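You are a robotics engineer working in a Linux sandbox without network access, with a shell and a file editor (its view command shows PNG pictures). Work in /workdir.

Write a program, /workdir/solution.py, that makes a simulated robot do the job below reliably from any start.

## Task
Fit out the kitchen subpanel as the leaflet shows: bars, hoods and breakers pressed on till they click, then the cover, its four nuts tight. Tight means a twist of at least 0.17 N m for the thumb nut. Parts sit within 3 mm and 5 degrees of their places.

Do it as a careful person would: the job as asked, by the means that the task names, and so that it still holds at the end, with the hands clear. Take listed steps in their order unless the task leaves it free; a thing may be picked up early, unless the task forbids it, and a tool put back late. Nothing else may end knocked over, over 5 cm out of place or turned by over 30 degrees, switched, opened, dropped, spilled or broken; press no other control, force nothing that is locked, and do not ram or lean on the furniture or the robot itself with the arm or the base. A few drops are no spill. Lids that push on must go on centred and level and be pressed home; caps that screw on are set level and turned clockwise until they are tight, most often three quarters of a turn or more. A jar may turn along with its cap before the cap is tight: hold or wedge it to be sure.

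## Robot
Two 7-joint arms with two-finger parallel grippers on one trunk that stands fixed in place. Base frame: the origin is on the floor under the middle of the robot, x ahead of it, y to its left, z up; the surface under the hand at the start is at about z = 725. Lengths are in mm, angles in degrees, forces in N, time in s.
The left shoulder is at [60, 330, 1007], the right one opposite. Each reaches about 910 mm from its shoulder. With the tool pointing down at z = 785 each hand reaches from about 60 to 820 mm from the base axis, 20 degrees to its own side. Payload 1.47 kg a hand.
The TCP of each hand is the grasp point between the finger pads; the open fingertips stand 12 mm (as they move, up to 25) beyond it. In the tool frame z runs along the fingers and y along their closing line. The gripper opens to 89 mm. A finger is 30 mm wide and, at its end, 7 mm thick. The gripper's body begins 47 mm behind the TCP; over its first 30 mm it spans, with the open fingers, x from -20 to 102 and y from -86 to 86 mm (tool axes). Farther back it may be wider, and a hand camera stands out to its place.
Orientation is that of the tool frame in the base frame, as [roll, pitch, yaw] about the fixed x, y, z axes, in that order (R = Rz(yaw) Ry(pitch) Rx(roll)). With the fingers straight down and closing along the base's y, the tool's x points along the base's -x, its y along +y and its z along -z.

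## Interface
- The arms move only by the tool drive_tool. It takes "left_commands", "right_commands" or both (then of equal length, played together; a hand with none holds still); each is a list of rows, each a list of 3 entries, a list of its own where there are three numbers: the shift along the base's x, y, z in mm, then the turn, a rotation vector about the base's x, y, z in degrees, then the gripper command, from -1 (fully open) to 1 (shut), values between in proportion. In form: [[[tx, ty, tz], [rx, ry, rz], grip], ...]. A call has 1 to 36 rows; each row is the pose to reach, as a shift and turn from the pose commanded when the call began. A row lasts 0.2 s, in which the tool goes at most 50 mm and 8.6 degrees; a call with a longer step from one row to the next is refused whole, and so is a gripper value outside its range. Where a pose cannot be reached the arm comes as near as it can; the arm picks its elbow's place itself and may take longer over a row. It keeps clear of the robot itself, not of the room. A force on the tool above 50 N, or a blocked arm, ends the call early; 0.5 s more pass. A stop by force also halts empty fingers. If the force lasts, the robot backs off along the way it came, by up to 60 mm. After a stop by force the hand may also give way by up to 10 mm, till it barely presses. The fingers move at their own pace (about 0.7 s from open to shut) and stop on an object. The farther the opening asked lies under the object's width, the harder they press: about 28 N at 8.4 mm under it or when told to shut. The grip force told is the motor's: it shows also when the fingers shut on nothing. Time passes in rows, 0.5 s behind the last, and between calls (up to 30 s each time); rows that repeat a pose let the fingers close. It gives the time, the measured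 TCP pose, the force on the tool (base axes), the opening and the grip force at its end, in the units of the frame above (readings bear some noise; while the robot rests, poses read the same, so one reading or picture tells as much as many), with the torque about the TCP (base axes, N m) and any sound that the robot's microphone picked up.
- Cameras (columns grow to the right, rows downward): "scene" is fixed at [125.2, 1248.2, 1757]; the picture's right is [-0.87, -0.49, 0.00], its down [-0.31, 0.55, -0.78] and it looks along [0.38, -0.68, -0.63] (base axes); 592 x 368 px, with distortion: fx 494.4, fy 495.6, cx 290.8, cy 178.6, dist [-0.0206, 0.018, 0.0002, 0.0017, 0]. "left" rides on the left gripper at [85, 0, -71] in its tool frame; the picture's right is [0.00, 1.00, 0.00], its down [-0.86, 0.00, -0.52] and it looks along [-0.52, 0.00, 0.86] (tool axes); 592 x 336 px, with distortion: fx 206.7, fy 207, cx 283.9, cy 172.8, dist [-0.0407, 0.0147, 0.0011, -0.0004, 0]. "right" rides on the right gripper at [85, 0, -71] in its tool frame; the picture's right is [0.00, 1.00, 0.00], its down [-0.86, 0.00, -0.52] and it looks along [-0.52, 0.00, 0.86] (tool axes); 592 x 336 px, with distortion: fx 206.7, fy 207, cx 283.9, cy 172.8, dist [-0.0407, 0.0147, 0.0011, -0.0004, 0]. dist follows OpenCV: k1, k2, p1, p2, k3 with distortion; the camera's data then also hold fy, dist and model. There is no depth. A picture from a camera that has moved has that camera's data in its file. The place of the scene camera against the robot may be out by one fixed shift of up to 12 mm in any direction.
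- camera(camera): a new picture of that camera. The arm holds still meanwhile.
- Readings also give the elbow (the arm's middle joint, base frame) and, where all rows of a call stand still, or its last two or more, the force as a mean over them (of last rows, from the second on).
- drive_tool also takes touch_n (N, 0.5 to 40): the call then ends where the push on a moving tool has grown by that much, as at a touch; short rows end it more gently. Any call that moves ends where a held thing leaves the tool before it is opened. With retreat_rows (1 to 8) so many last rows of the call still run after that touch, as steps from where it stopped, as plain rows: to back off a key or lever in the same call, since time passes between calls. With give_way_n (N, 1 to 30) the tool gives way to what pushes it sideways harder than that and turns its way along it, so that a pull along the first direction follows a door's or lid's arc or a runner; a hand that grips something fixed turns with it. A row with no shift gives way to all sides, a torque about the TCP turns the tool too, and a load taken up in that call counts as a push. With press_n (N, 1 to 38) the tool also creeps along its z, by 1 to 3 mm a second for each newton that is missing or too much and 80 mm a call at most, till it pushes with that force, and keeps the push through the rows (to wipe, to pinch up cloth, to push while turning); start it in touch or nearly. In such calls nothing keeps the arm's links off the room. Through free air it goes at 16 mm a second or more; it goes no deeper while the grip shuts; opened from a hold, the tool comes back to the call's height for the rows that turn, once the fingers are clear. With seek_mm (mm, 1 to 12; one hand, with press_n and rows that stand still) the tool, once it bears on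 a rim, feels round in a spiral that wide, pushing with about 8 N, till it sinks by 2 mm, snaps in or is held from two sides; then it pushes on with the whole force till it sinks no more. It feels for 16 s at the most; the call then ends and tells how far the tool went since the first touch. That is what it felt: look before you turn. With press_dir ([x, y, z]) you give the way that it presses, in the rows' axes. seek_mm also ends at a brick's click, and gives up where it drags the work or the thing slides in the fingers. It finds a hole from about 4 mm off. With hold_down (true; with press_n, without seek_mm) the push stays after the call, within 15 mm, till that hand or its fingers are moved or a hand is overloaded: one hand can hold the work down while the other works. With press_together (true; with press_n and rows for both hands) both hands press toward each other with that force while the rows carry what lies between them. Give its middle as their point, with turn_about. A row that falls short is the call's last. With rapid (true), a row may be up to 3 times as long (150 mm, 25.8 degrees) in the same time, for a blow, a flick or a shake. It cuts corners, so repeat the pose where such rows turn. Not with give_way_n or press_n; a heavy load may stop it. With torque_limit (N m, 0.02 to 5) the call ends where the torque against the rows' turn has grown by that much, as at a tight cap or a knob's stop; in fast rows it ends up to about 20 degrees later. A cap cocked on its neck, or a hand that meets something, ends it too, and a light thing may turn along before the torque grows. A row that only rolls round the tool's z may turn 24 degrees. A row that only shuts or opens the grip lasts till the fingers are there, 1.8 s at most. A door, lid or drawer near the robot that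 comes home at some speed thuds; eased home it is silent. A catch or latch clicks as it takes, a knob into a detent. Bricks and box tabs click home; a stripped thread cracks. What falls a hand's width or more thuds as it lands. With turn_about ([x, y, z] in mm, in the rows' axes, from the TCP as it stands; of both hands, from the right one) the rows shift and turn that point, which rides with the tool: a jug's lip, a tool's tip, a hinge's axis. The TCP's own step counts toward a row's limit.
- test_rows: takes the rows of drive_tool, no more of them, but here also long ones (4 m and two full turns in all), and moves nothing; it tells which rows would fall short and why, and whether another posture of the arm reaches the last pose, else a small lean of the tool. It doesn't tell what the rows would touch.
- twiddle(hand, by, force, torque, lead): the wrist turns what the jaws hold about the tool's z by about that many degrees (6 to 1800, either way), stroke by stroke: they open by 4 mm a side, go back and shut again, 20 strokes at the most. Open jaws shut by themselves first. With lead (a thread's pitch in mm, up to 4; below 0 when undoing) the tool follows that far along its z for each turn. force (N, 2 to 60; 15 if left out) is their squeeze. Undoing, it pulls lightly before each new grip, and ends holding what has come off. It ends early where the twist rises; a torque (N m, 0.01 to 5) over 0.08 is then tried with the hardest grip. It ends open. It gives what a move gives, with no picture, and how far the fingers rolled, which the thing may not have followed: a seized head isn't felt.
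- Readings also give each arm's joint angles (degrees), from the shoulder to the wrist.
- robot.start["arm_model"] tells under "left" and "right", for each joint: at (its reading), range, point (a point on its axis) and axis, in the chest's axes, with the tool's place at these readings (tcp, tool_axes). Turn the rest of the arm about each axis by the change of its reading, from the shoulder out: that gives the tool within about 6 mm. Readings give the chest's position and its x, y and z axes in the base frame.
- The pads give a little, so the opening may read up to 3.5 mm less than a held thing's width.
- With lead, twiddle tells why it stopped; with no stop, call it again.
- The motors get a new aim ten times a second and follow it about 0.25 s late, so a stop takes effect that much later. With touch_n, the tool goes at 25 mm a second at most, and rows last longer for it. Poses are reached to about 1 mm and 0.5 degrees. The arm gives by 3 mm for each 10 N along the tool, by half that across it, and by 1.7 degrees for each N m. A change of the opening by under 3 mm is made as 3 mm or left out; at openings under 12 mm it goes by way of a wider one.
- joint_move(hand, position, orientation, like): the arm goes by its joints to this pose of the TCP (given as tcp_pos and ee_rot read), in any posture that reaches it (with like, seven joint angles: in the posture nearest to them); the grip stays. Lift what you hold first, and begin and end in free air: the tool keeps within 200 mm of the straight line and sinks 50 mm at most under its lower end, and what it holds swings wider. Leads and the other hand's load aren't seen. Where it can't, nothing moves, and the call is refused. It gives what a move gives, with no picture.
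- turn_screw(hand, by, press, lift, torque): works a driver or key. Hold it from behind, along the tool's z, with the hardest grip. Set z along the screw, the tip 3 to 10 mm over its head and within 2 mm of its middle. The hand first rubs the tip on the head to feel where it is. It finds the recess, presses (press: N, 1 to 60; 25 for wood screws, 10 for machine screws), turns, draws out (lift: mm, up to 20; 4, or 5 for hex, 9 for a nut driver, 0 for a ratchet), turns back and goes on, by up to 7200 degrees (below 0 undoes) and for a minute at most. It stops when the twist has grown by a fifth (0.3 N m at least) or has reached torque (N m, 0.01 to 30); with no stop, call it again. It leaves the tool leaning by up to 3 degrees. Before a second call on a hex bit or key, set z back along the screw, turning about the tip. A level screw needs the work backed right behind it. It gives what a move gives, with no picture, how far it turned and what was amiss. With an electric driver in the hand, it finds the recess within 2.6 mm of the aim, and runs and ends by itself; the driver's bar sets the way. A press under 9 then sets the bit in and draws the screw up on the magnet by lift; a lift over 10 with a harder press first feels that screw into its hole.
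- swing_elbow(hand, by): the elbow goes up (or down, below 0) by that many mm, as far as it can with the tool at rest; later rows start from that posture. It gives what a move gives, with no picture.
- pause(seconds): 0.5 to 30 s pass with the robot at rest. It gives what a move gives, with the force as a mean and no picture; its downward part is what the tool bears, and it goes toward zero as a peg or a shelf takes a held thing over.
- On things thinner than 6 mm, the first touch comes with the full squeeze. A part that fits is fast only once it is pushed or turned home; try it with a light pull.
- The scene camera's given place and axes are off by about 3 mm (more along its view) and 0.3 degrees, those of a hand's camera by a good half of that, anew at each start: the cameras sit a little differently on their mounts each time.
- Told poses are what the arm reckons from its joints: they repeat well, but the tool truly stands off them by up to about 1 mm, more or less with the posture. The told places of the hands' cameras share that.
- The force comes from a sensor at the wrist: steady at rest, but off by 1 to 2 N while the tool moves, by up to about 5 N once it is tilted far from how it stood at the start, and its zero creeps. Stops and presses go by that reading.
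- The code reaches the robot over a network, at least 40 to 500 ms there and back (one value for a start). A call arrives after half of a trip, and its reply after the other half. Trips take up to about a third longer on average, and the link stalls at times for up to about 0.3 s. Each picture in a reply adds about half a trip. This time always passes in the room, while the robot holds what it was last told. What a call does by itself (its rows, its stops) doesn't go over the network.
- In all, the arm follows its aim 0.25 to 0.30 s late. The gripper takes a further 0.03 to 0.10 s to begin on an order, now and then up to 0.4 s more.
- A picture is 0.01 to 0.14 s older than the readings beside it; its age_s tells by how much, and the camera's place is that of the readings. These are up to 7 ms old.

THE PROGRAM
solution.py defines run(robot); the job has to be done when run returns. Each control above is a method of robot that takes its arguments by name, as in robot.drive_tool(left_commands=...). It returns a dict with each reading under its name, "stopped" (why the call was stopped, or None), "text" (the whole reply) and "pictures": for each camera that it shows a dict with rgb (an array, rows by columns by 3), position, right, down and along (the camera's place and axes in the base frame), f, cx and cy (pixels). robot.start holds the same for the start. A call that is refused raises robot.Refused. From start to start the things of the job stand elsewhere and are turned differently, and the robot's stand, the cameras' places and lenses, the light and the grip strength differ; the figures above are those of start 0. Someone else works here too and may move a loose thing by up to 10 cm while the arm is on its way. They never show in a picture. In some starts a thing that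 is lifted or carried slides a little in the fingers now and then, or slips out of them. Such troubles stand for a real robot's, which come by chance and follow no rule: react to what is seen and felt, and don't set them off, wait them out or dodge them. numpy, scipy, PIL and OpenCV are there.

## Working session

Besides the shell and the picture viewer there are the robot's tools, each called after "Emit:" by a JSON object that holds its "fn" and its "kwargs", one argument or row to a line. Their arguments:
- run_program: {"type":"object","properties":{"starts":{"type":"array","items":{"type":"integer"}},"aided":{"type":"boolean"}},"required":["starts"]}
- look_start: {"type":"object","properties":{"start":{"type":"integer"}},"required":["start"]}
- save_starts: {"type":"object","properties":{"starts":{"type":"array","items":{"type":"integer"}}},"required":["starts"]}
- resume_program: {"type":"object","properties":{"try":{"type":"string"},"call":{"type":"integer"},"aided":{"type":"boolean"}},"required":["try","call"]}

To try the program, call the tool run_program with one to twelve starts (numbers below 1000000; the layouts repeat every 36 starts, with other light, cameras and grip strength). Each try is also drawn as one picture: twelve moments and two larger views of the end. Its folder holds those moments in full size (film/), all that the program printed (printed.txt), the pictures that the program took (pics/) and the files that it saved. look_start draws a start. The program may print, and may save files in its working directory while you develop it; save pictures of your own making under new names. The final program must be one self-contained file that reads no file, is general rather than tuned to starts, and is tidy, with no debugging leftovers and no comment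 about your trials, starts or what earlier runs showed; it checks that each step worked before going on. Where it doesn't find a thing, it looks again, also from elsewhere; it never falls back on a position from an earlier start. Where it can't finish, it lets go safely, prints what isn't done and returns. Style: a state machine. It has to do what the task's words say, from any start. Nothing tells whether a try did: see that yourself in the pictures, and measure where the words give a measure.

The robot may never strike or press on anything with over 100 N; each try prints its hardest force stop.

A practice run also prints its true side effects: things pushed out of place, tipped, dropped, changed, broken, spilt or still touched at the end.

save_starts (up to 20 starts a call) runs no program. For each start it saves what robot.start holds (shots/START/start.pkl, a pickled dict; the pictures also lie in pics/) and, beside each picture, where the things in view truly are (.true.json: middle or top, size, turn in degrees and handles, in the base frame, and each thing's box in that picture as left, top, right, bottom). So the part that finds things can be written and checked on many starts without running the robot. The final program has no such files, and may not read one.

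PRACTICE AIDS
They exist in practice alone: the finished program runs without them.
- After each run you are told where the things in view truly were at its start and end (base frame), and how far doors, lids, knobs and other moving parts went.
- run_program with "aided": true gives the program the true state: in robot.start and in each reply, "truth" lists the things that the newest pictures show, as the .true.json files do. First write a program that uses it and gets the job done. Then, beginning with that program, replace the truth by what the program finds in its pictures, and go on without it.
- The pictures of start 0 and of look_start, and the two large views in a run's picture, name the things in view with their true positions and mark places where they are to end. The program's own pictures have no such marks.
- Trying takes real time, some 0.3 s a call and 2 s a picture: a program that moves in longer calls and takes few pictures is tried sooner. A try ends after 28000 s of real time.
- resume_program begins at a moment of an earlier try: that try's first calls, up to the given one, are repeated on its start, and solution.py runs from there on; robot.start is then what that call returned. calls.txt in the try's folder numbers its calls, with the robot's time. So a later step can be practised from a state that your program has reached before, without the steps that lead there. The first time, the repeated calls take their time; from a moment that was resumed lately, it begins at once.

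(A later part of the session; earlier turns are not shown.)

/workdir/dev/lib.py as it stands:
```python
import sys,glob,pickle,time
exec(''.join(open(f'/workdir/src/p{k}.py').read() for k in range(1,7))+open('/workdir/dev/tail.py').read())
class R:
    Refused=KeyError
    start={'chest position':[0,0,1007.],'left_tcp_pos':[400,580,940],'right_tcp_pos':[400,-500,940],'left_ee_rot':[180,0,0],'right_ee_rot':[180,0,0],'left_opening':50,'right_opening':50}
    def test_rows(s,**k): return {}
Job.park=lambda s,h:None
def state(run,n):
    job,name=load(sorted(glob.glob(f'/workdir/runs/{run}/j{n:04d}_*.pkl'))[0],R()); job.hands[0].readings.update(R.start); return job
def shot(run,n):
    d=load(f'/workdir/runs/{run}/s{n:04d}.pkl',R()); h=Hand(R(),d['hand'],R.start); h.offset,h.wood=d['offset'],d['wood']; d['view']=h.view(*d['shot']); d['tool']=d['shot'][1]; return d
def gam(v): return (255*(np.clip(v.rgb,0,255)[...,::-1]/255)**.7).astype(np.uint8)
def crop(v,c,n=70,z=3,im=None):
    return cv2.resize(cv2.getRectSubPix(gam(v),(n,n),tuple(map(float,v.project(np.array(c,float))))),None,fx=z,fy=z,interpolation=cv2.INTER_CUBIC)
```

```bash
cd /workdir && cat src/p2.py && sed -n 395,470p runs/045_start156/calls.txt | tr '\n' ';'
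```

```text
# ---------------------------------------------------------------- the things of the job

COLOURS = ("black", "grey", "dull", "metal", "green", "yellow", "brass", "blue", "red", "wood")
BLACK = COLOURS.index("black")
UPRIGHT, UPSIDE_DOWN = (0, 0, 0), (180, 0, 0)
X_DOWN, X_UP, Y_UP, Y_DOWN = (0, 90, 0), (0, -90, 0), (90, 0, 0), (-90, 0, 0)
ON_TOGGLE, ON_RIM = [(-159, 0, 0), (144, 0, 0)], (0, -50, 0)


@dataclass
class Solid:
    """A box or an upright cylinder. `edges` tells which of its edges show well: all, upper, top or none."""
    x: tuple
    y: tuple
    z: tuple
    colour: str = None
    edges: str = "all"
    weight: float = 1.0
    round: bool = False

    @property
    def span(self):
        return np.sort(np.array([self.x, self.y, self.z], float))

    @property
    def flat(self):
        return np.ptp(self.z) < 0.5

    def holds(self, points):
        low, high = self.span.T
        inside = ((points > low) & (points < high)).all(1)
        if self.round:
            inside &= norm(points[:, :2] - (low + high)[:2] / 2, axis=1) < (high - low)[0] / 2
        return inside


@dataclass
class Pinch:
    """Two faces to hold a thing by: their axis, their places on it, and points to aim the fingertips at.

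    lean: how far the hand may lean while it fits the thing, if the pinch serves for that.
    """
    axis: int
    span: tuple
    aims: list
    lean: float = -1


@dataclass
class Grasp:
    """The tool's pose in a thing's frame, and the thing's width between the fingers."""
    pose: np.ndarray
    width: float
    cost: float = 0.0
    fits: bool = False


def about(middle, half):
    return middle - half, middle + half


def peg(x, y, radius, z, colour=None, edges="top", weight=1.0):
    return Solid(about(x, radius), about(y, radius), z, colour, edges, weight, True)


def cells(low, high, step):
    count = max(1, round((high - low) / step))
    return low + (np.arange(count) + 0.5) * (high - low) / count


class Shape:
    """A model of solids with its origin in the middle of its foot.

    rests: the turns in which it can lie; symmetry: how often it repeats round its z; colour: its main
    colour; push: the height at which fingertips press it home, and their opening; match: the share
    of its area that has to show the right colour.
    """

    DIRECTIONS = np.stack([np.cos(2.39996 * np.arange(120)), np.sin(2.39996 * np.arange(120)), np.zeros(120)], 1)
    DIRECTIONS[:, 2] = np.tan(np.arcsin(cells(-1, 1, 2 / 120)))
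    DIRECTIONS /= norm(DIRECTIONS, axis=1)[:, None]

    def __init__(self, name, colour, solids, step, rests=(UPRIGHT,), symmetry=1, pinches=(), push=None, match=0.65):
        self.name, self.colour, self.solids, self.step = name, colour, solids, step
        self.symmetry, self.pinches, self.push, self.match = symmetry, pinches, push, match
        bodies = [solid for solid in solids if not solid.flat]
        self.boxes = Boxes.spanning([solid.span for solid in bodies])
        self.tints = [COLOURS.index(solid.colour or "metal") for solid in bodies]
        slimming = [np.ptp(solid.x) * 0.11 * solid.round * (X + Y) + 0.15 for solid in bodies]
        self.cores = self.boxes.grown(-np.array(slimming))
        spans = np.array([solid.span for solid in solids if solid.colour])
        self.bounds = Boxes.spanning([np.stack([spans[..., 0].min(0), spans[..., 1].max(0)], 1)])
        self.middle = self.bounds.poses[0, :3, 3]
        self.radius = norm(self.bounds.halves)
        self.small, self.large = self.radius < 30, self.radius > 100
        self.berth = 6 if self.large else 12 if self.small else 24
        self.rests = frame(rests) @ shift(-self.middle)
        self.rests[:, 2, 3] += BENCH - Boxes.spanning(spans).lowest(self.rests)
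        self.turns = spin(np.arange(symmetry) * 360 / symmetry)

    def holds(self, points):
        return np.any([solid.holds(points) for solid in self.solids], 0)

    def settled(self, pose):
        """The pose with the shape resting on the bench."""
        rests = (self.rests[:, None] @ self.turns).reshape(-1, 4, 4)
        rest = rests[(rests[:, 2, :3] @ pose[2, :3]).argmax()]
        turn = pose @ inverse(rest)
        angle = heading(turn[:2, 0] + turn[1::-1, 1] * (1, -1))
        return frame(angle * Z, apply(pose, self.middle) * (X + Y)) @ rest

    def joined(self, part, at):
        """This shape with a part fitted at a place."""
        solids = [replace(solid, x=at[0] + solid.span[0], y=at[1] + solid.span[1], z=at[2] + solid.span[2])
                  for solid in part.solids]
        return Shape(self.name, part.colour if part.large else self.colour, self.solids + solids, self.step)

    @cached_property
    def grasps(self):
        """The ways to hold it, from all sides of each pinch."""
        grasps = []
        for pinch in self.pinches:
            width, across = np.ptp(pinch.span), np.eye(3)[pinch.axis]
            first = from_axes(np.cross(across, np.roll(across, 1)), np.roll(across, 1), (0, 0, 0))
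            turns = frame(np.multiply.outer(np.arange(0, 360, 15), across)) @ first
            aims = [aim + across * (np.mean(pinch.span) - across @ aim) for aim in pinch.aims]
            poses = np.array([shift(aim) @ backed(turns @ spin(flip), back) for aim in aims for flip in (0, 180)
                              for back in fingertip(width) - np.array([-4, 0, 4, 7])]).reshape(-1, 4, 4)
            pads = [grid(steps(14, 2), [side * (width / 2 - 1.5)], fingertip(width) - np.arange(1.5, 32, 2))
                    for side in (1, -1)]
            for pose in poses[gripper(width + 3, width + 14).gap(poses, self.boxes) > 1.2]:
                touching = [pad[self.holds(apply(pose, pad))] for pad in pads]
                area = 4 * min(map(len, touching))
                if area >= 48:
                    lever = norm((apply(inverse(pose), self.middle) - touching[0].mean(0))[[0, 2]])
                    cost = 250 / area + lever / 25 + abs(touching[0][:, 0].mean()) / 10
                    grasps.append(Grasp(pose, width, cost, tilt_of(pose) < pinch.lean + 0.5))
        return grasps

    @cached_property
    def skin(self):
        """Samples of the surface: points, normals, colours, and their area as seen from each direction."""
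        rows = []
        for solid in filter(lambda solid: solid.colour, self.solids):
            span = solid.span
            size = np.ptp(span, axis=1)
            step = min(self.step, np.sort(size)[1] / 2) if solid.weight > 1 else self.step
            tail = solid.weight, COLOURS.index(solid.colour)
            for axis, side in itertools.product(range(3), (0, 1)):
                if (solid.flat and (axis, side) != (2, 1)) or (solid.round and axis < 2):
                    continue
                points = grid(*[span[k, side:side + 1] if k == axis else cells(*span[k], step) for k in range(3)])
                normal, area = np.eye(3)[axis] * (2 * side - 1), size.prod() / size[axis] / len(points)
                rows += [(*point, *normal, area, *tail) for point in points[solid.holds(points - 0.01 * normal)]]
            if solid.round and not solid.flat:
                wall = grid(cells(0, 2 * np.pi, 2 * step / size[0]), cells(*span[2], step))
                for angle, z in wall:
                    normal = np.array([np.cos(angle), np.sin(angle), 0])
                    point = span.mean(1) * (X + Y) + normal * size[0] / 2 + z * Z
                    rows.append((*point, *normal, np.pi * size[0] * size[2] / len(wall), *tail))
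        rows = np.array(rows, np.float32)
        rows = rows[~self.holds(rows[:, :3] + 0.05 * rows[:, 3:6])]
        points, normals = rows[:, :3], rows[:, 3:6]
        visible = np.array([~self.cores.hide(1e4 * direction, points) | (normals @ direction < 0.15)
                            for direction in self.DIRECTIONS])
        return points, normals, rows[:, 8], visible * rows[:, 6] * rows[:, 7]

    @cached_property
    def edges(self):
        """Samples of the edges: points and directions."""
        points, directions, step = [], [], self.step / 2
        for solid in filter(lambda solid: solid.edges != "none", self.solids):
            span = solid.span
            if solid.round:
                radius = np.ptp(solid.x) / 2
                angle = cells(0, 2 * np.pi, min(0.5, step / radius))
                out = np.stack([np.cos(angle), np.sin(angle), 0 * angle], 1)
                for z in span[2] if solid.edges == "all" else span[2, 1:]:
                    points.append(span.mean(1) * (X + Y) + radius * out + z * Z)
                    directions.append(np.cross(Z, out))
                continue
            for axis, ends in itertools.product(range(3), itertools.product((0, 1), (0, 1))):
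                across = [k for k in range(3) if k != axis]
                top = axis < 2 and ends[1]
                wanted = top or solid.edges == "all" or (solid.edges == "upper" and axis == 2)
                if not wanted or (solid.flat and not top) or np.ptp(span[axis]) < 4:
                    continue
                line = np.tile(cells(span[axis, 0] + 0.7, span[axis, 1] - 0.7, step)[:, None], 3)
                line[:, across] = span[across, ends]
                probes = Boxes.CORNERS[::2, :2] @ np.eye(3)[across] * 0.3
                line = line[solid.flat | (sum(self.holds(line + probe) for probe in probes) % 2 == 1)]
                points.append(line)
                directions.append(np.tile(np.eye(3)[axis], (len(line), 1)))
        return np.concatenate(points), np.concatenate(directions)

    @cached_property
    def edges_seen(self):
        """Which samples of the edges show from each direction."""
        return np.array([~self.cores.hide(1e4 * direction, self.edges[0]) for direction in self.DIRECTIONS])


def breaker(name, colour, width, controls):
    side = about(0, width / 2)
    solids = [Solid(side, (-38, 38), (0, 46), colour), Solid(side, (-22, 22), (46, 58), colour), *controls]
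    pinches = [Pinch(1, (-22, 22), [(x, 0, 52) for x in (0, -5, 5)], 30), Pinch(1, (-38, 38), [(0, 0, 14), (0, 0, 28)]),
               Pinch(0, side, [(0, 0, 34)]), Pinch(2, (0, 46), [(0, -40, 0), (0, 40, 0)])]
    return Shape(name, colour, solids, 6, (UPRIGHT, X_UP, X_DOWN, Y_UP, Y_DOWN, *ON_TOGGLE), 1, pinches, (46, 54))


def bar(name, colour, length, screws):
    half = length / 2
    solids = [Solid((-half, half), (-9, 9), (0, 14), colour), Solid((4 - half, half - 4), (-5, 5), (14, 21), "metal")]
    solids += [peg(x, 0, 2.9, (21, 22)) for x in cells(5 - half, half - 5, (length - 10) / screws)]
    solids += [Solid((6 - half, half - 6), (-4, 4), (21, 21.3), None, "none")]
    middle, ends = [(x, 0, 7) for x in (0, -12, 12)], [(x, 0, 7) for x in (8 - half, half - 8)]
    pinches = [Pinch(1, (-9, 9), middle, 15), Pinch(1, (-9, 9), ends), Pinch(1, (-5, 5), [(0, 0, 15.5)], 0),
               Pinch(2, (0, 22), middle[:1] + ends)] + [Pinch(0, (-half, half), [(0, 0, 7)])] * (length < 76)
    return Shape(name, colour, solids, 4, (UPRIGHT, Y_UP), 2, pinches, (22, 0), 0.45)


def enclosure():
    solids = [Solid((-157.3, 157.3), (-102.3, 102.3), (0, 3), "black", "none"),
              Solid((-130, 128), (-80, 10), (3, 15.5), "black", "none"),
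              Solid((-100, 125), (-23, -3), (15.5, 17), "red", "none", 3)]
    for side in (1, -1):
        solids += [Solid((-160, 160), (side * 102.3, side * 105), (0, 65), "dull", "upper"),
                   Solid((side * 157.3, side * 160), (-102.3, 102.3), (0, 65), "dull", "upper")]
    for x, y in STUDS:
        a, b = np.sign([x, y])
        solids += [Solid((a * 130, a * 157.3), (b * 74.5, b * 102.3), (62, 65), "grey", "top"),
                   peg(x, y, 3, (65, 77.5))]
    for x, y in LUGS:
        solids += [Solid(about(x, 11), about(y, 11), (3, 35.5), "black", "none"),
                   Solid(about(x, 8), about(y, 8), (35.5, 50.5), "grey", "top")]
    for x, half, pins in POSTS:
        solids += [Solid(about(x, half), about(53, 9), (3, 34), "black", "top"),
                   peg(x - pins, 53, 3, (34, 43)), peg(x + pins, 53, 3, (34, 43))]
    solids += [Solid((-77.9, 125.3), about(y, 2.4), (3, 26), "dull", "top") for y in (7.7, -77.7)]
    solids += [Solid(about(slot(k), 0.8), about(-12.5, 8), (17, 31), "red", "top") for k in range(1, 9)]
    return Shape("enclosure", "black", solids, 12)


def cover():
    solids = [Solid((-160, 160), y, (0, 2), "grey", "top") for y in ((-105, -58.5), (-11.4, 105))]
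    solids += [Solid(x, (-58.5, -11.4), (0, 2), "grey", "top") for x in ((-160, -79.6), (126.8, 160))]
    solids += [Solid((-35, 35), (4.1, 18.1), (2, 28), "black", "none", 2), Solid((-75, 75), (60, 80), (2, 2.2))]
    solids += [peg(x, y, 3.6, (2, 2.1)) for x, y in STUDS]
    pinches = [Pinch(1, (4.1, 18.1), [(0, 0, 10)], 15), Pinch(0, (-35, 35), [(0, 11.1, 10)], 15)]
    return Shape("cover", "grey", solids, 12, pinches=pinches)


def slot(number):
    return -65.0 + 25.4 * (number - 1)


STUDS = [(-143, -88), (143, 88), (143, -88), (-143, 88)]
LUGS = [(-116, -11), (-116, -59)]
POSTS = [(-55, 50, 35), (65, 36, 22)]
LABEL = Solid((-9, 9), (-20, -11), (58, 58.2), "grey", "top", 2)
ENCLOSURE, COVER = enclosure(), cover()
LEAFLET = Shape("leaflet", "grey", [Solid((-211, 211), (0, 3), (0, 302), "grey"),
                                    Solid((-211, 211), (3, 150), (0, 302), None, "none")], 16, [(-30, 0, 0)], match=0.1)
NEUTRAL_BAR, GROUND_BAR = bar("neutral bar", "grey", 100, 8), bar("ground bar", "green", 72, 6)
SINGLE = breaker("single breaker", "black", 24.7, [Solid((-6, 6), (-9, -1), (58, 67), "blue", "all", 4), LABEL])
DOUBLE = breaker("double breaker", "black", 50.1, [Solid((-19, 19), (-9, -1), (58, 67), "red", "all", 4), LABEL])
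GROUND_FAULT = breaker("ground fault breaker", "grey", 24.7, [
    Solid((-6, 6), (-9, -1), (58, 67), "black", "all", 4), Solid((-6.5, 6.5), (8, 17), (58, 60.5), "yellow", "top", 4)])
BREAKERS = SINGLE, DOUBLE, GROUND_FAULT
HOOD = Shape("hood", "yellow", [Solid((-11.5, 11.5), (-11.5, 11.5), (0, 19), "yellow")],
             4, (UPRIGHT, X_UP, UPSIDE_DOWN), 4,
             [Pinch(1, (-11.5, 11.5), [(x, 0, 10) for x in (0, -7, 7)], 15),
              Pinch(1, (-11.5, 11.5), grid([0, -7, 7], [0], [3, 16])), Pinch(2, (0, 19), [(0, 0, 0)])], (19, 0))
NUT = Shape("nut", "brass", [peg(0, 0, 11.55, (6, 16), "brass", "all"), peg(0, 0, 7, (0, 6), "brass", "all"),
                             peg(0, 0, 3.2, (16, 16.1)), peg(0, 0, 3.2, (-0.1, 0))],
            3, (UPRIGHT, ON_RIM, X_UP, UPSIDE_DOWN), 12,
            [Pinch(1, (-12, 12), [(0, 0, 11)], 0), Pinch(1, (-12, 12), grid([-10, -3.5, 3.5, 10], [0], [6, 10, 16])),
             Pinch(2, (0, 16), [(0, 0, 0)])])

# The leaflet's steps: each part with the place of its foot in the enclosure.
STEPS = [
    [(NEUTRAL_BAR, (POSTS[0][0], 53, 34)), (GROUND_BAR, (POSTS[1][0], 53, 34))],
    [(HOOD, (x, y, 35.5)) for x, y in LUGS],
    [(DOUBLE, (slot(1.5), -35, 16))],
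    [(GROUND_FAULT, (slot(k), -35, 16)) for k in (3, 6)],
    [(SINGLE, (slot(k), -35, 16)) for k in (4, 5, 7, 8)],
    [(COVER, (0, 0, 63.5))],
    [(NUT, (x, y, 65.5)) for x, y in STUDS],
]


@dataclass(eq=False)
class Thing:
    """A thing of the job, with its pose while that is known. It is astray if it has fallen onto other things."""
    shape: Shape
    pose: np.ndarray = None
    astray: bool = False

    @property
    def middle(self):
        return apply(self.pose, self.shape.middle)

    @property
    def rests(self):
        """The poses in which to put it down.

        A stray is only turned a little toward the nearest rest. A nut that lies upside down can't be taken
        with much lean, so it is let go on the edge of its rim, from where it tips onto its side.
        """
        if self.astray:
            turn = turn_of(self.shape.settled(self.pose) @ inverse(self.pose))
            poses = frame([unit(turn) * min(norm(turn), 30)]) @ shift(-self.middle) @ self.pose
        elif self.shape is NUT and self.pose[2, 2] < -0.9:
            poses = frame([(0, -105, 0), UPSIDE_DOWN]) @ shift(-self.shape.middle)
        else:
            return self.shape.rests
        return raised(poses, BENCH - self.shape.bounds.lowest(poses))


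def boxes_of(things, kind="boxes"):
    return sum((getattr(thing.shape, kind).at(thing.pose) for thing in things if thing.pose is not None), Boxes())


395 835.6 s drive_tool;396 837.2 s drive_tool;397 838.5 s drive_tool;398 843.1 s drive_tool;399 843.9 s test_rows;400 844.1 s test_rows;401 846.7 s drive_tool;402 846.9 s camera;403 851.7 s drive_tool;404 853.6 s drive_tool;405 853.9 s camera;406 859.2 s drive_tool;407 859.4 s camera;408 863.4 s drive_tool;409 865.0 s drive_tool;410 865.2 s camera;411 868.8 s drive_tool;412 870.7 s drive_tool;413 871.9 s drive_tool;414 872.2 s camera;415 874.3 s drive_tool;416 878.1 s drive_tool;417 880.3 s drive_tool;418 880.5 s camera;419 884.1 s drive_tool;420 884.3 s camera;421 888.4 s drive_tool;422 890.2 s drive_tool;423 892.0 s drive_tool;424 893.1 s drive_tool;425 894.7 s drive_tool;426 896.3 s drive_tool;427 897.7 s drive_tool;428 902.3 s drive_tool;429 902.6 s test_rows;430 907.0 s drive_tool;431 907.2 s camera;432 912.0 s drive_tool;433 913.4 s drive_tool;434 916.8 s drive_tool;435 918.4 s drive_tool;436 919.5 s drive_tool;437 920.9 s drive_tool;438 921.2 s camera;439 926.0 s drive_tool;440 926.4 s test_rows;441 930.3 s drive_tool;442 930.5 s camera;443 934.8 s drive_tool;444 935.0 s camera;445 940.6 s drive_tool;446 942.5 s drive_tool;447 942.8 s camera;448 948.6 s drive_tool;449 948.8 s camera;450 950.7 s drive_tool;451 951.0 s camera;452 953.1 s drive_tool;453 954.9 s drive_tool;454 955.1 s camera;455 956.9 s drive_tool;456 958.7 s drive_tool;457 959.9 s drive_tool;458 964.2 s drive_tool;459 964.5 s test_rows;460 968.9 s drive_tool;461 969.1 s camera;462 974.4 s drive_tool;463 975.8 s drive_tool;464 977.3 s joint_move;465 979.6 s joint_move;466 981.6 s drive_tool;467 981.8 s camera;468 984.3 s drive_tool;469 984.6 s camera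;470 987.1 s drive_tool;
```

```bash
cd /workdir && cat src/p4.py
```

```text
# ---------------------------------------------------------------- the hands

CARRY_HEIGHT = BENCH + 96
PLAY = 12
MOST_SLIDE = 25


class Setback(Exception):
    """A step did not work: the hands withdraw and the bench is surveyed anew."""


def upright_tool(at, camera_side=0.0, lean=0.0):
    """The tool pointing down with its camera toward a heading, and leaning toward the camera."""
    return shift(at) @ spin(camera_side) @ frame((180, 0, 0)) @ frame((0, lean, 0))


def subdivided(poses, step=40.0, turn=7.5):
    """Poses along a path, after its first, that are no farther apart than a step and a turn."""
    poses = np.asarray(poses)
    turns = turn_of(poses[1:] @ inverse(poses[:-1]))
    shifts = np.diff(poses[:, :3, 3], axis=0)
    lengths = np.maximum(norm(shifts, axis=1) / step, norm(turns, axis=1) / turn) + 1e-6
    marks = np.append(0, lengths.cumsum())
    along = np.interp(np.linspace(0, marks[-1], int(marks[-1]) + 2)[1:], marks, np.arange(len(marks)))
    index = np.minimum(along.astype(int), len(turns) - 1)
    part = (along - index)[:, None]
    result = frame(turns[index] * part) @ poses[index]
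    result[:, :3, 3] = poses[index, :3, 3] + shifts[index] * part
    return result


class Hand:
    """One arm with its gripper and camera. Both hands share the robot's latest readings."""

    def __init__(self, robot, name, readings):
        self.robot, self.name, self.readings = robot, name, readings
        self.side = 1 if name == "left" else -1
        self.shoulder = np.add(readings["chest position"], (60, self.side * 330, 0))
        self.home = upright_tool((400, 40 + self.side * 540, 940))
        self.other = self.load = self.grasp = self.wood = None
        self.command, self.sag, self.offset = -1.0, 0, np.zeros(3)
        self.clicks, self.has_clicked = 0, False

    def reading(self, name):
        return np.array(self.readings[f"{self.name}_{name}"], float)

    @property
    def pose(self):
        pose = shift(self.reading("tcp_pos"))
        pose[:3, :3] = Rotation.from_euler("xyz", self.reading("ee_rot"), degrees=True).as_matrix()
        return pose

    @property
    def body(self):
        """The boxes of the hand and its load, in the tool frame; the load also as far out as it may have sagged."""
        load = self.load.shape.boxes.at(inverse(self.grasp.pose)) if self.load else Boxes()
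        return gripper(self.reading("opening")) + load + (load.at(shift(self.sag * Z)) if self.sag else Boxes())

    def call(self, control, **arguments):
        reply = getattr(self.robot, control)(**arguments)
        self.readings.update(reply)
        heard = str(reply.get("heard"))
        snaps = heard.count("snap") + heard.count("click")
        self.clicks += snaps - heard.count("pop")
        self.has_clicked |= snaps > 0
        if self.load:
            self.load.pose = self.pose @ inverse(self.grasp.pose)
        return reply

    def hold(self, thing, grasp):
        self.load, self.grasp, self.sag = thing, grasp, 10 * thing.shape.large
        thing.pose = self.pose @ inverse(grasp.pose)

    def holds(self, width):
        return -4.5 < self.reading("opening") - width < 3

    # The arm is reckoned as lying in the plane of its shoulder and the tool's axis.

    def outward(self, at, axis):
        line = at - self.shoulder
        return line - (line * axis).sum(-1, keepdims=True) * axis

    def roll(self, tools):
        outward = self.outward(tools[..., :3, 3], tools[..., :3, 2])
        return -heading(np.einsum("...i,...ij->...j", outward, tools[..., :3, :3]))

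    def strain(self, tools):
        """How awkward the tool's poses are for the arm; infinite out of reach."""
        at, axis = tools[..., :3, 3], tools[..., :3, 2]
        across, along = norm(self.outward(at, axis), axis=-1), ((at - self.shoulder) * axis).sum(-1)
        wrist, roll, tilt = np.hypot(across - 76, along - 247), np.abs(self.roll(tools)), tilt_of(tools)
        strain = 3 * ramp(wrist, 590, 636) ** 2 + 3 * ramp(wrist, 360, 260) ** 2 + 3 * ramp(across, 330, 170)
        strain += roll / 200 + 3 * ramp(roll + tilt / 2, 110, 165) + (tilt / 30) ** 2
        fine = (wrist < 636) & (wrist > 260) & (across > 170) & (roll + tilt / 2 < 165) & (tilt < 62)
        return np.where(fine, strain, np.inf)

    def between(self, start, goal):
        """Poses from one to the other, along which the wrist stays within its range."""
        part = np.linspace(0, 1, 25)[:, None]
        at, axis = ((1 - part) * start[:3, k] + part * goal[:3, k] for k in (3, 2))
        first = self.roll(start)
        if abs(first) > 140 and np.allclose(start, self.pose):
            wrist = -self.side * self.reading("joint angles")[6]
            first = wrist + wrap(first - wrist)
        axis = unit(axis)
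        return from_axes(unit(self.outward(at, axis)), axis, at) @ spin(np.linspace(first, self.roll(goal), 25))

    def route(self, start, goal, obstacles):
        """A path that rises over the things on the bench and keeps off the obstacles, as a list of legs."""
        body, middle = self.body, (start[:3, 3] + goal[:3, 3]) / 2
        needed = min(15, body.gap([start, goal], obstacles).min() - 1)
        for detour in (None, (500, middle[1], middle[2]), (470, self.side * 330, 900)):
            stops = [start, goal]
            if detour is not None:
                stops[1:1] = [self.moved(start, detour), self.moved(goal, detour)]
            path = np.concatenate([self.between(first, second) for first, second in zip(stops, stops[1:])])
            path = raised(path, np.maximum(CARRY_HEIGHT - body.lowest(path), 0))
            if body.gap(path, obstacles).min() > needed:
                legs = [[start, path[0]], path, [path[-1], goal]]
                return [leg for leg in legs if not np.allclose(leg[0], leg[-1], atol=1e-3) or leg is path]
        raise Setback(f"no free way for the {self.name} hand")

    def moved(self, tool, at):
        """The tool at another place, with the same roll and lean."""
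        return from_axes(unit(self.outward(np.array(at), tool[:3, 2])), tool[:3, 2], at) @ spin(self.roll(tool))

    def rows(self, start, poses):
        rows, last = [], np.zeros(3)
        for pose, turn in zip(poses, turn_of(poses @ inverse(start))):
            last = min(turn, turn - 360 * unit(turn), key=lambda vector: norm(vector - last))
            rows.append([(pose[:3, 3] - start[:3, 3]).tolist(), last.tolist(), self.command])
        return {f"{self.name}_commands": rows}

    def can_reach(self, *goals):
        """Whether the robot says that the tool can go to these poses, one after the other."""
        stops = [self.pose, *goals]
        path = np.concatenate([self.between(first, second)[3::3] for first, second in zip(stops, stops[1:])])
        return f"{self.name} hand would fall short" not in self.robot.test_rows(**self.rows(stops[0], path))

    def drive(self, poses, **options):
        """Follows the poses; tells why it was stopped, if it was."""
        start = self.pose
        for first in range(0, len(poses), 36):
            stopped = self.call("drive_tool", **self.rows(start, poses[first:first + 36]), **options)["stopped"]
            if self.load and "left the tool" in str(stopped):
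                raise Setback(f"the {self.load.shape.name} slipped out")
            if stopped:
                return stopped
            start = poses[first:first + 36][-1]
        return None

    def follow(self, legs, step=40.0):
        """Moves through free air, with a rest at each corner and a short last step for a precise landing."""
        goal = legs[-1][-1]
        poses = np.concatenate([[self.pose]] + [np.concatenate([subdivided(leg, step), leg[-1:]]) for leg in legs])[:-1]
        stopped = self.drive(np.concatenate([poses[1:-1], subdivided(poses[-2:], 6, 1.5)[-2:]]))
        if stopped:
            raise Setback(stopped)
        self.check_arrival(goal, 15)

    def check_arrival(self, goal, slack):
        if norm(self.pose[:3, 3] - goal[:3, 3]) > slack or norm(turn_of(self.pose @ inverse(goal))) > 5:
            raise Setback(f"the {self.name} hand fell short")

    def unwind(self):
        """Takes the hand home by the arm's joints, into the plainest posture, if there is a way."""
        at = self.home[:3, 3]
        like = [-self.side * heading(at - self.shoulder), -15, 0, 130, 0, 60, -self.side * float(self.roll(self.home))]
        angles = Rotation.from_matrix(self.home[:3, :3]).as_euler("xyz", degrees=True)
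        with suppress(self.robot.Refused):
            self.call("joint_move", hand=self.name, position=at.tolist(), orientation=angles.tolist(), like=like)

    def move(self, goal):
        self.follow([[self.pose, goal]], 25.0)

    def feel(self, *path, force=4.0):
        """Moves slowly along the path, up to a touch; tells whether there was one."""
        touched = bool(self.drive(subdivided([self.pose, *path], 4.8), touch_n=force))
        if not touched:
            self.check_arrival(path[-1], 5)
        return touched

    def stay(self, rows=1, **options):
        return self.drive(np.tile(self.pose, (rows, 1, 1)), **options)

    def aim_fingers(self, opening):
        """Sets the opening that the fingers take on during the next move."""
        self.command = float(np.clip(1 - 2 * opening / FULLY_OPEN, -1, 1))

    def set_fingers(self, opening):
        self.aim_fingers(opening)
        self.stay()

    def let_go(self, play=PLAY):
        width, self.load = self.grasp.width, None
        self.set_fingers(width + play)

    def bear(self, force, rows=5, **options):
        """Presses straight down with a force, giving way sideways."""
        return self.stay(rows, press_n=force, press_dir=[0, 0, -1], **(options or {"give_way_n": 1}))

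    def sinks(self, force):
        """Bears down for a moment; tells whether the tool has got any deeper."""
        before = self.pose[2, 3]
        self.bear(force)
        return self.pose[2, 3] < before - 3

    def press(self, force, clicks):
        """Presses down until there have been that many clicks or up to the force, and eases off again."""
        for target in (12, 22, 30, 38):
            if self.clicks < clicks:
                self.bear(min(force, target))
        for _ in range(5):
            push = self.reading("contact_force")[2]
            if self.clicks >= clicks or push > force - 3:
                break
            self.drive(np.tile(raised(self.pose, -0.2 * (force - push) - 0.6), (2, 1, 1)))
        self.ease()

    def ease(self):
        """Lets a push on the work die away, slowly enough to give way sideways."""
        for target in np.arange(min(self.reading("contact_force")[2] - 9, 38), 3, -9):
            self.bear(float(target), 2)
        self.bear(1.5, 4)

    def view(self, picture, tool, hands):
        distance = (np.abs((inverse(hands.poses) @ np.append(picture["position"], 1))[:, :3]) - hands.halves).max(1)
        hands = Boxes(hands.poses[distance > 12], hands.halves[distance > 12])
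        return View(picture, tool[:3, :3] @ self.offset, hands, self.wood)

    def shoot(self):
        """A picture, with the tool's pose and the boxes of both hands at that moment."""
        picture = self.call("camera", camera=self.name)["pictures"][self.name]
        own, other = (gripper(hand.reading("opening")).at(hand.pose) for hand in (self, self.other))
        return picture, self.pose, own + other

    def look(self):
        return self.view(*self.shoot())
```

```bash
cd /workdir && cat dev/fin.py dev/build.py dev/verify.py dev/verify2.py; grep -n joint_move runs/045_start159/calls.txt | tr '\n' ';'
```

```text
"""Views of a final-file try, rebuilt from its pictures."""
exec(open('/workdir/dev/lib.py').read())
import json
def final_shots(run):
    fs=sorted(glob.glob(f'/workdir/runs/{run}/pics/*.png'),key=lambda f:int(f.split('/')[-1].split('_')[0]))
    fs=[f for f in fs if not f.split('/')[-1].startswith('000')]
    cams=[int(l.split()[0]) for l in open(f'/workdir/runs/{run}/calls.txt') if l.strip().endswith('camera')]
    return dict(zip(cams,fs))
def load_shot(f,opening=88.8):
    d=json.load(open(f[:-3]+'json')); d['rgb']=cv2.imread(f)[...,::-1]
    A=np.array([d['right'],d['down'],d['along']]).T; B=np.array([[0,1,0],[-.8556,0,-.5176],[-.5176,0,.8556]]).T
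    Rm=Rotation.from_matrix(A@B.T).as_matrix(); T=np.eye(4); T[:3,:3]=Rm; T[:3,3]=d['position']-Rm@CAMERA[:3]
    return d,T,gripper(opening).at(T)
def final_survey(run):
    F=final_shots(run); job=Job(R()); views=[]; fs=list(F.values())[:10]
    for hand in job.hands[::-1]:
        shots=[load_shot(f) for f in fs if hand.name in f]
        hand.offset = np.median([OpenFingers.camera_offset(picture, tool) for picture, tool, _ in shots], 0)
        hand.wood = np.median([np.log(rgb[0] / rgb[2]) for rgb in (hand.view(*shot).bench + 5 for shot in shots)])
        views += [hand.view(*shot) for shot in shots]
    return job,views,F
def final_view(job,f,opening): return job.hands['right' in f].view(*load_shot(f,opening))
import sys
src=''.join(open(f'/workdir/src/p{k}.py').read() for k in range(1,7))
a=dict(x.split('=',1) for x in sys.argv[1:])
if 'final' not in a:
    src+=open('/workdir/dev/tail.py').read()+f"RESUME = {a.get('resume')!r}\nSTOP = lambda job: {a.get('stop','()')}\n"
if 'script' in a: src+=open(a['script']).read()
open(a.get('out','/workdir/solution.py'),'w').write(src)
"""Measures the fitted parts in the hand pictures of final-file tries: verify.py out run:x,y,yaw ..."""
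exec(''.join(open(f'/workdir/src/p{k}.py').read() for k in range(1,7)))
import sys,glob,json,re
np.set_printoptions(precision=1,suppress=True,linewidth=200)
def view(f):
    d=json.load(open(f[:-3]+'json')); d['rgb']=cv2.imread(f)[...,::-1]; return View(d,np.zeros(3),Boxes())
def draw(v,items,c,Zm=2):
    im=cv2.resize((255*(np.clip(v.rgb,0,255)[...,::-1]/255)**.7).astype(np.uint8),None,fx=Zm,fy=Zm,interpolation=cv2.INTER_CUBIC)
    for p in items: cv2.circle(im,tuple(np.round(v.project(p)*Zm+.5).astype(int)),3,(255,0,255),-1)
    return cv2.resize(im,(592,336),interpolation=cv2.INTER_AREA)
inner=[p for st in STEPS[:5] for p in st]; full=ENCLOSURE
for s,a in inner: full=full.joined(s,a)
closed=full.joined(COVER,STEPS[5][0][1]); ims=[]
for arg in sys.argv[2:]:
    run,p=arg.split(':'); x,y,yaw=map(float,p.split(',')); P=frame((0,0,yaw),(x,y,BENCH))
    fs=sorted(glob.glob(f'/workdir/runs/{run}/pics/*.png'),key=lambda f:int(f.split('/')[-1].split('_')[0]))
    fs=[f for f in fs if 'scene' not in f]
    def fit(f):
        v=view(f)
        if norm(v.eye[:2]-(x,y))>170 or not v.shows(apply(P,(0,0,60))): return -1
        pts=apply(P,[np.add(a,(0,-5,67)) for s,a in inner if s is SINGLE])
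        blue=sample(cv2.dilate(v.colours[COLOURS.index('blue')],np.ones((7,7))),v.project(pts)[None])[0]
        red=sample(cv2.dilate(v.colours[COLOURS.index('yellow')],np.ones((7,7))),v.project(apply(P,[(a,b,50) for a,b in LUGS]))[None])[0]
        if (blue>0).sum()<3 or red.max()<-.5: return 0
        return align(full,P,[v],Boxes(),(5,5,3,.3,.3,3),tries=level_moves(6,1,steps(2,.5)))[1]+(blue>0).sum()/5
    f=max(fs[-70:],key=fit); v=view(f)
    Q,met=align(full,P,[v],Boxes(),(5,5,3,.3,.3,3),tries=level_moves(6,1,steps(2,.5))); out=[]
    for k,(s,a) in enumerate(inner):
        others=ENCLOSURE.cores.at(Q)+sum((t.cores.at(Q@shift(b)) for j,(t,b) in enumerate(inner) if j!=k),Boxes())
        N,m=align(s,Q@shift(a),[v],others,(3,3,3,.5,.5,3),Q[:3,:3],grid(steps(3,1),steps(3,1),[0],[0],[0],[0]))
        d=inverse(Q@shift(a))@N; out.append(f'{s.name[0]}{norm(d[:3,3]):.1f}/{norm(turn_of(d)):.0f}({m:.1f})')
    calls=[l.split() for l in open(f'/workdir/runs/{run}/calls.txt') if l[0].isdigit()]; T=[]; prev=None
    for c in calls:
        if c[3]=='twiddle':
            if prev[3]!='twiddle': T.append(0)
            T[-1]+=float(c[1])-float(prev[1])
        prev=c
    print(run,f.split('/')[-1],f'met {met:.2f}',' '.join(out),'twiddle s',np.round(T))
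    a=draw(v,[apply(Q,np.add(a,(0,0,s.push[0] if s not in BREAKERS else 58))) for s,a in inner],0); cv2.putText(a,run[9:],(5,25),0,.8,(0,0,255),2)
    studs=apply(P,[(u,w,81.5) for u,w in STUDS]); last=view(fs[-3])
    ims.append(np.hstack([a,draw(last,[],0)]))
for k in range(0,len(ims),4): cv2.imwrite(f'/workdir/v/{sys.argv[1]}{k//4}.jpg',np.vstack(ims[k:k+4]))
"""Per part: offset from its seat in the pictures that show it best (after the breakers are in, or any for bars and hoods)."""
exec(open('/workdir/dev/verify.py').read().split('for arg in')[0])
def stage(n):
    s=ENCLOSURE
    for t,a in inner[:n]: s=s.joined(t,a)
    return s
S4=stage(4)
for arg in sys.argv[1:]:
    run,p=arg.split(':'); x,y,yaw=map(float,p.split(',')); P=frame((0,0,yaw),(x,y,BENCH))
    fs=sorted(glob.glob(f'/workdir/runs/{run}/pics/*.png'),key=lambda f:int(f.split('/')[-1].split('_')[0]))
    fs=[f for f in fs if 'scene' not in f]; R=[[] for _ in inner]
    for f in fs[len(fs)//3:]:
        v=view(f)
        if norm(v.eye[:2]-(x,y))>300 or not v.shows(apply(P,(0,0,60))): continue
        Q,met=align(S4,P,[v],Boxes(),(40,40,3,.3,.3,3),tries=level_moves(6,1.5,steps(1,1)))
        if met<.33:
            T=grid(steps(90,2),steps(40,2),[0],[0],[0],steps(2,1)); T=T[T[:,0]>-10]
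            Q,met=align(S4,P,[v],Boxes(),(60,60,3,.3,.3,3),tries=T[:30000])
        if met<.33: continue
        for k,(s,a) in enumerate(inner[:4]):
            if not v.shows(apply(Q@shift(a),s.edges[0])).all(): continue
            N,m=align(s,Q@shift(a),[v],ENCLOSURE.cores.at(Q),(3,3,3,.5,.5,3),Q[:3,:3],grid(steps(4,1),steps(4,1),[0],[0],[0],[0]))
            d=inverse(Q@shift(a))@N
            if m>.62: R[k].append((*d[:3,3],norm(turn_of(d))))
    print(run[9:],' '.join(f'{s.name[0]} {norm(np.median(r,0)[:3]):.1f}mm {np.median(r,0)[3]:.0f}deg n{len(r)} |' if r else f'{s.name[0]} ? |' for (s,a),r in zip(inner[:4],R)),flush=True)
1:1 3.0 s joint_move;2:2 6.2 s joint_move;12:12 20.2 s joint_move;26:26 62.6 s joint_move;58:58 124.0 s joint_move;59:59 127.1 s joint_move;69:69 140.9 s joint_move;83:83 182.3 s joint_move;102:102 215.2 s joint_move;238:238 460.7 s joint_move;283:283 541.7 s joint_move;302:302 576.0 s joint_move;335:335 633.4 s joint_move;409:409 771.2 s joint_move;425:425 800.2 s joint_move;502:502 1088.5 s joint_move;503:503 1091.5 s joint_move;513:513 1105.8 s joint_move;527:527 1128.8 s joint_move;
```

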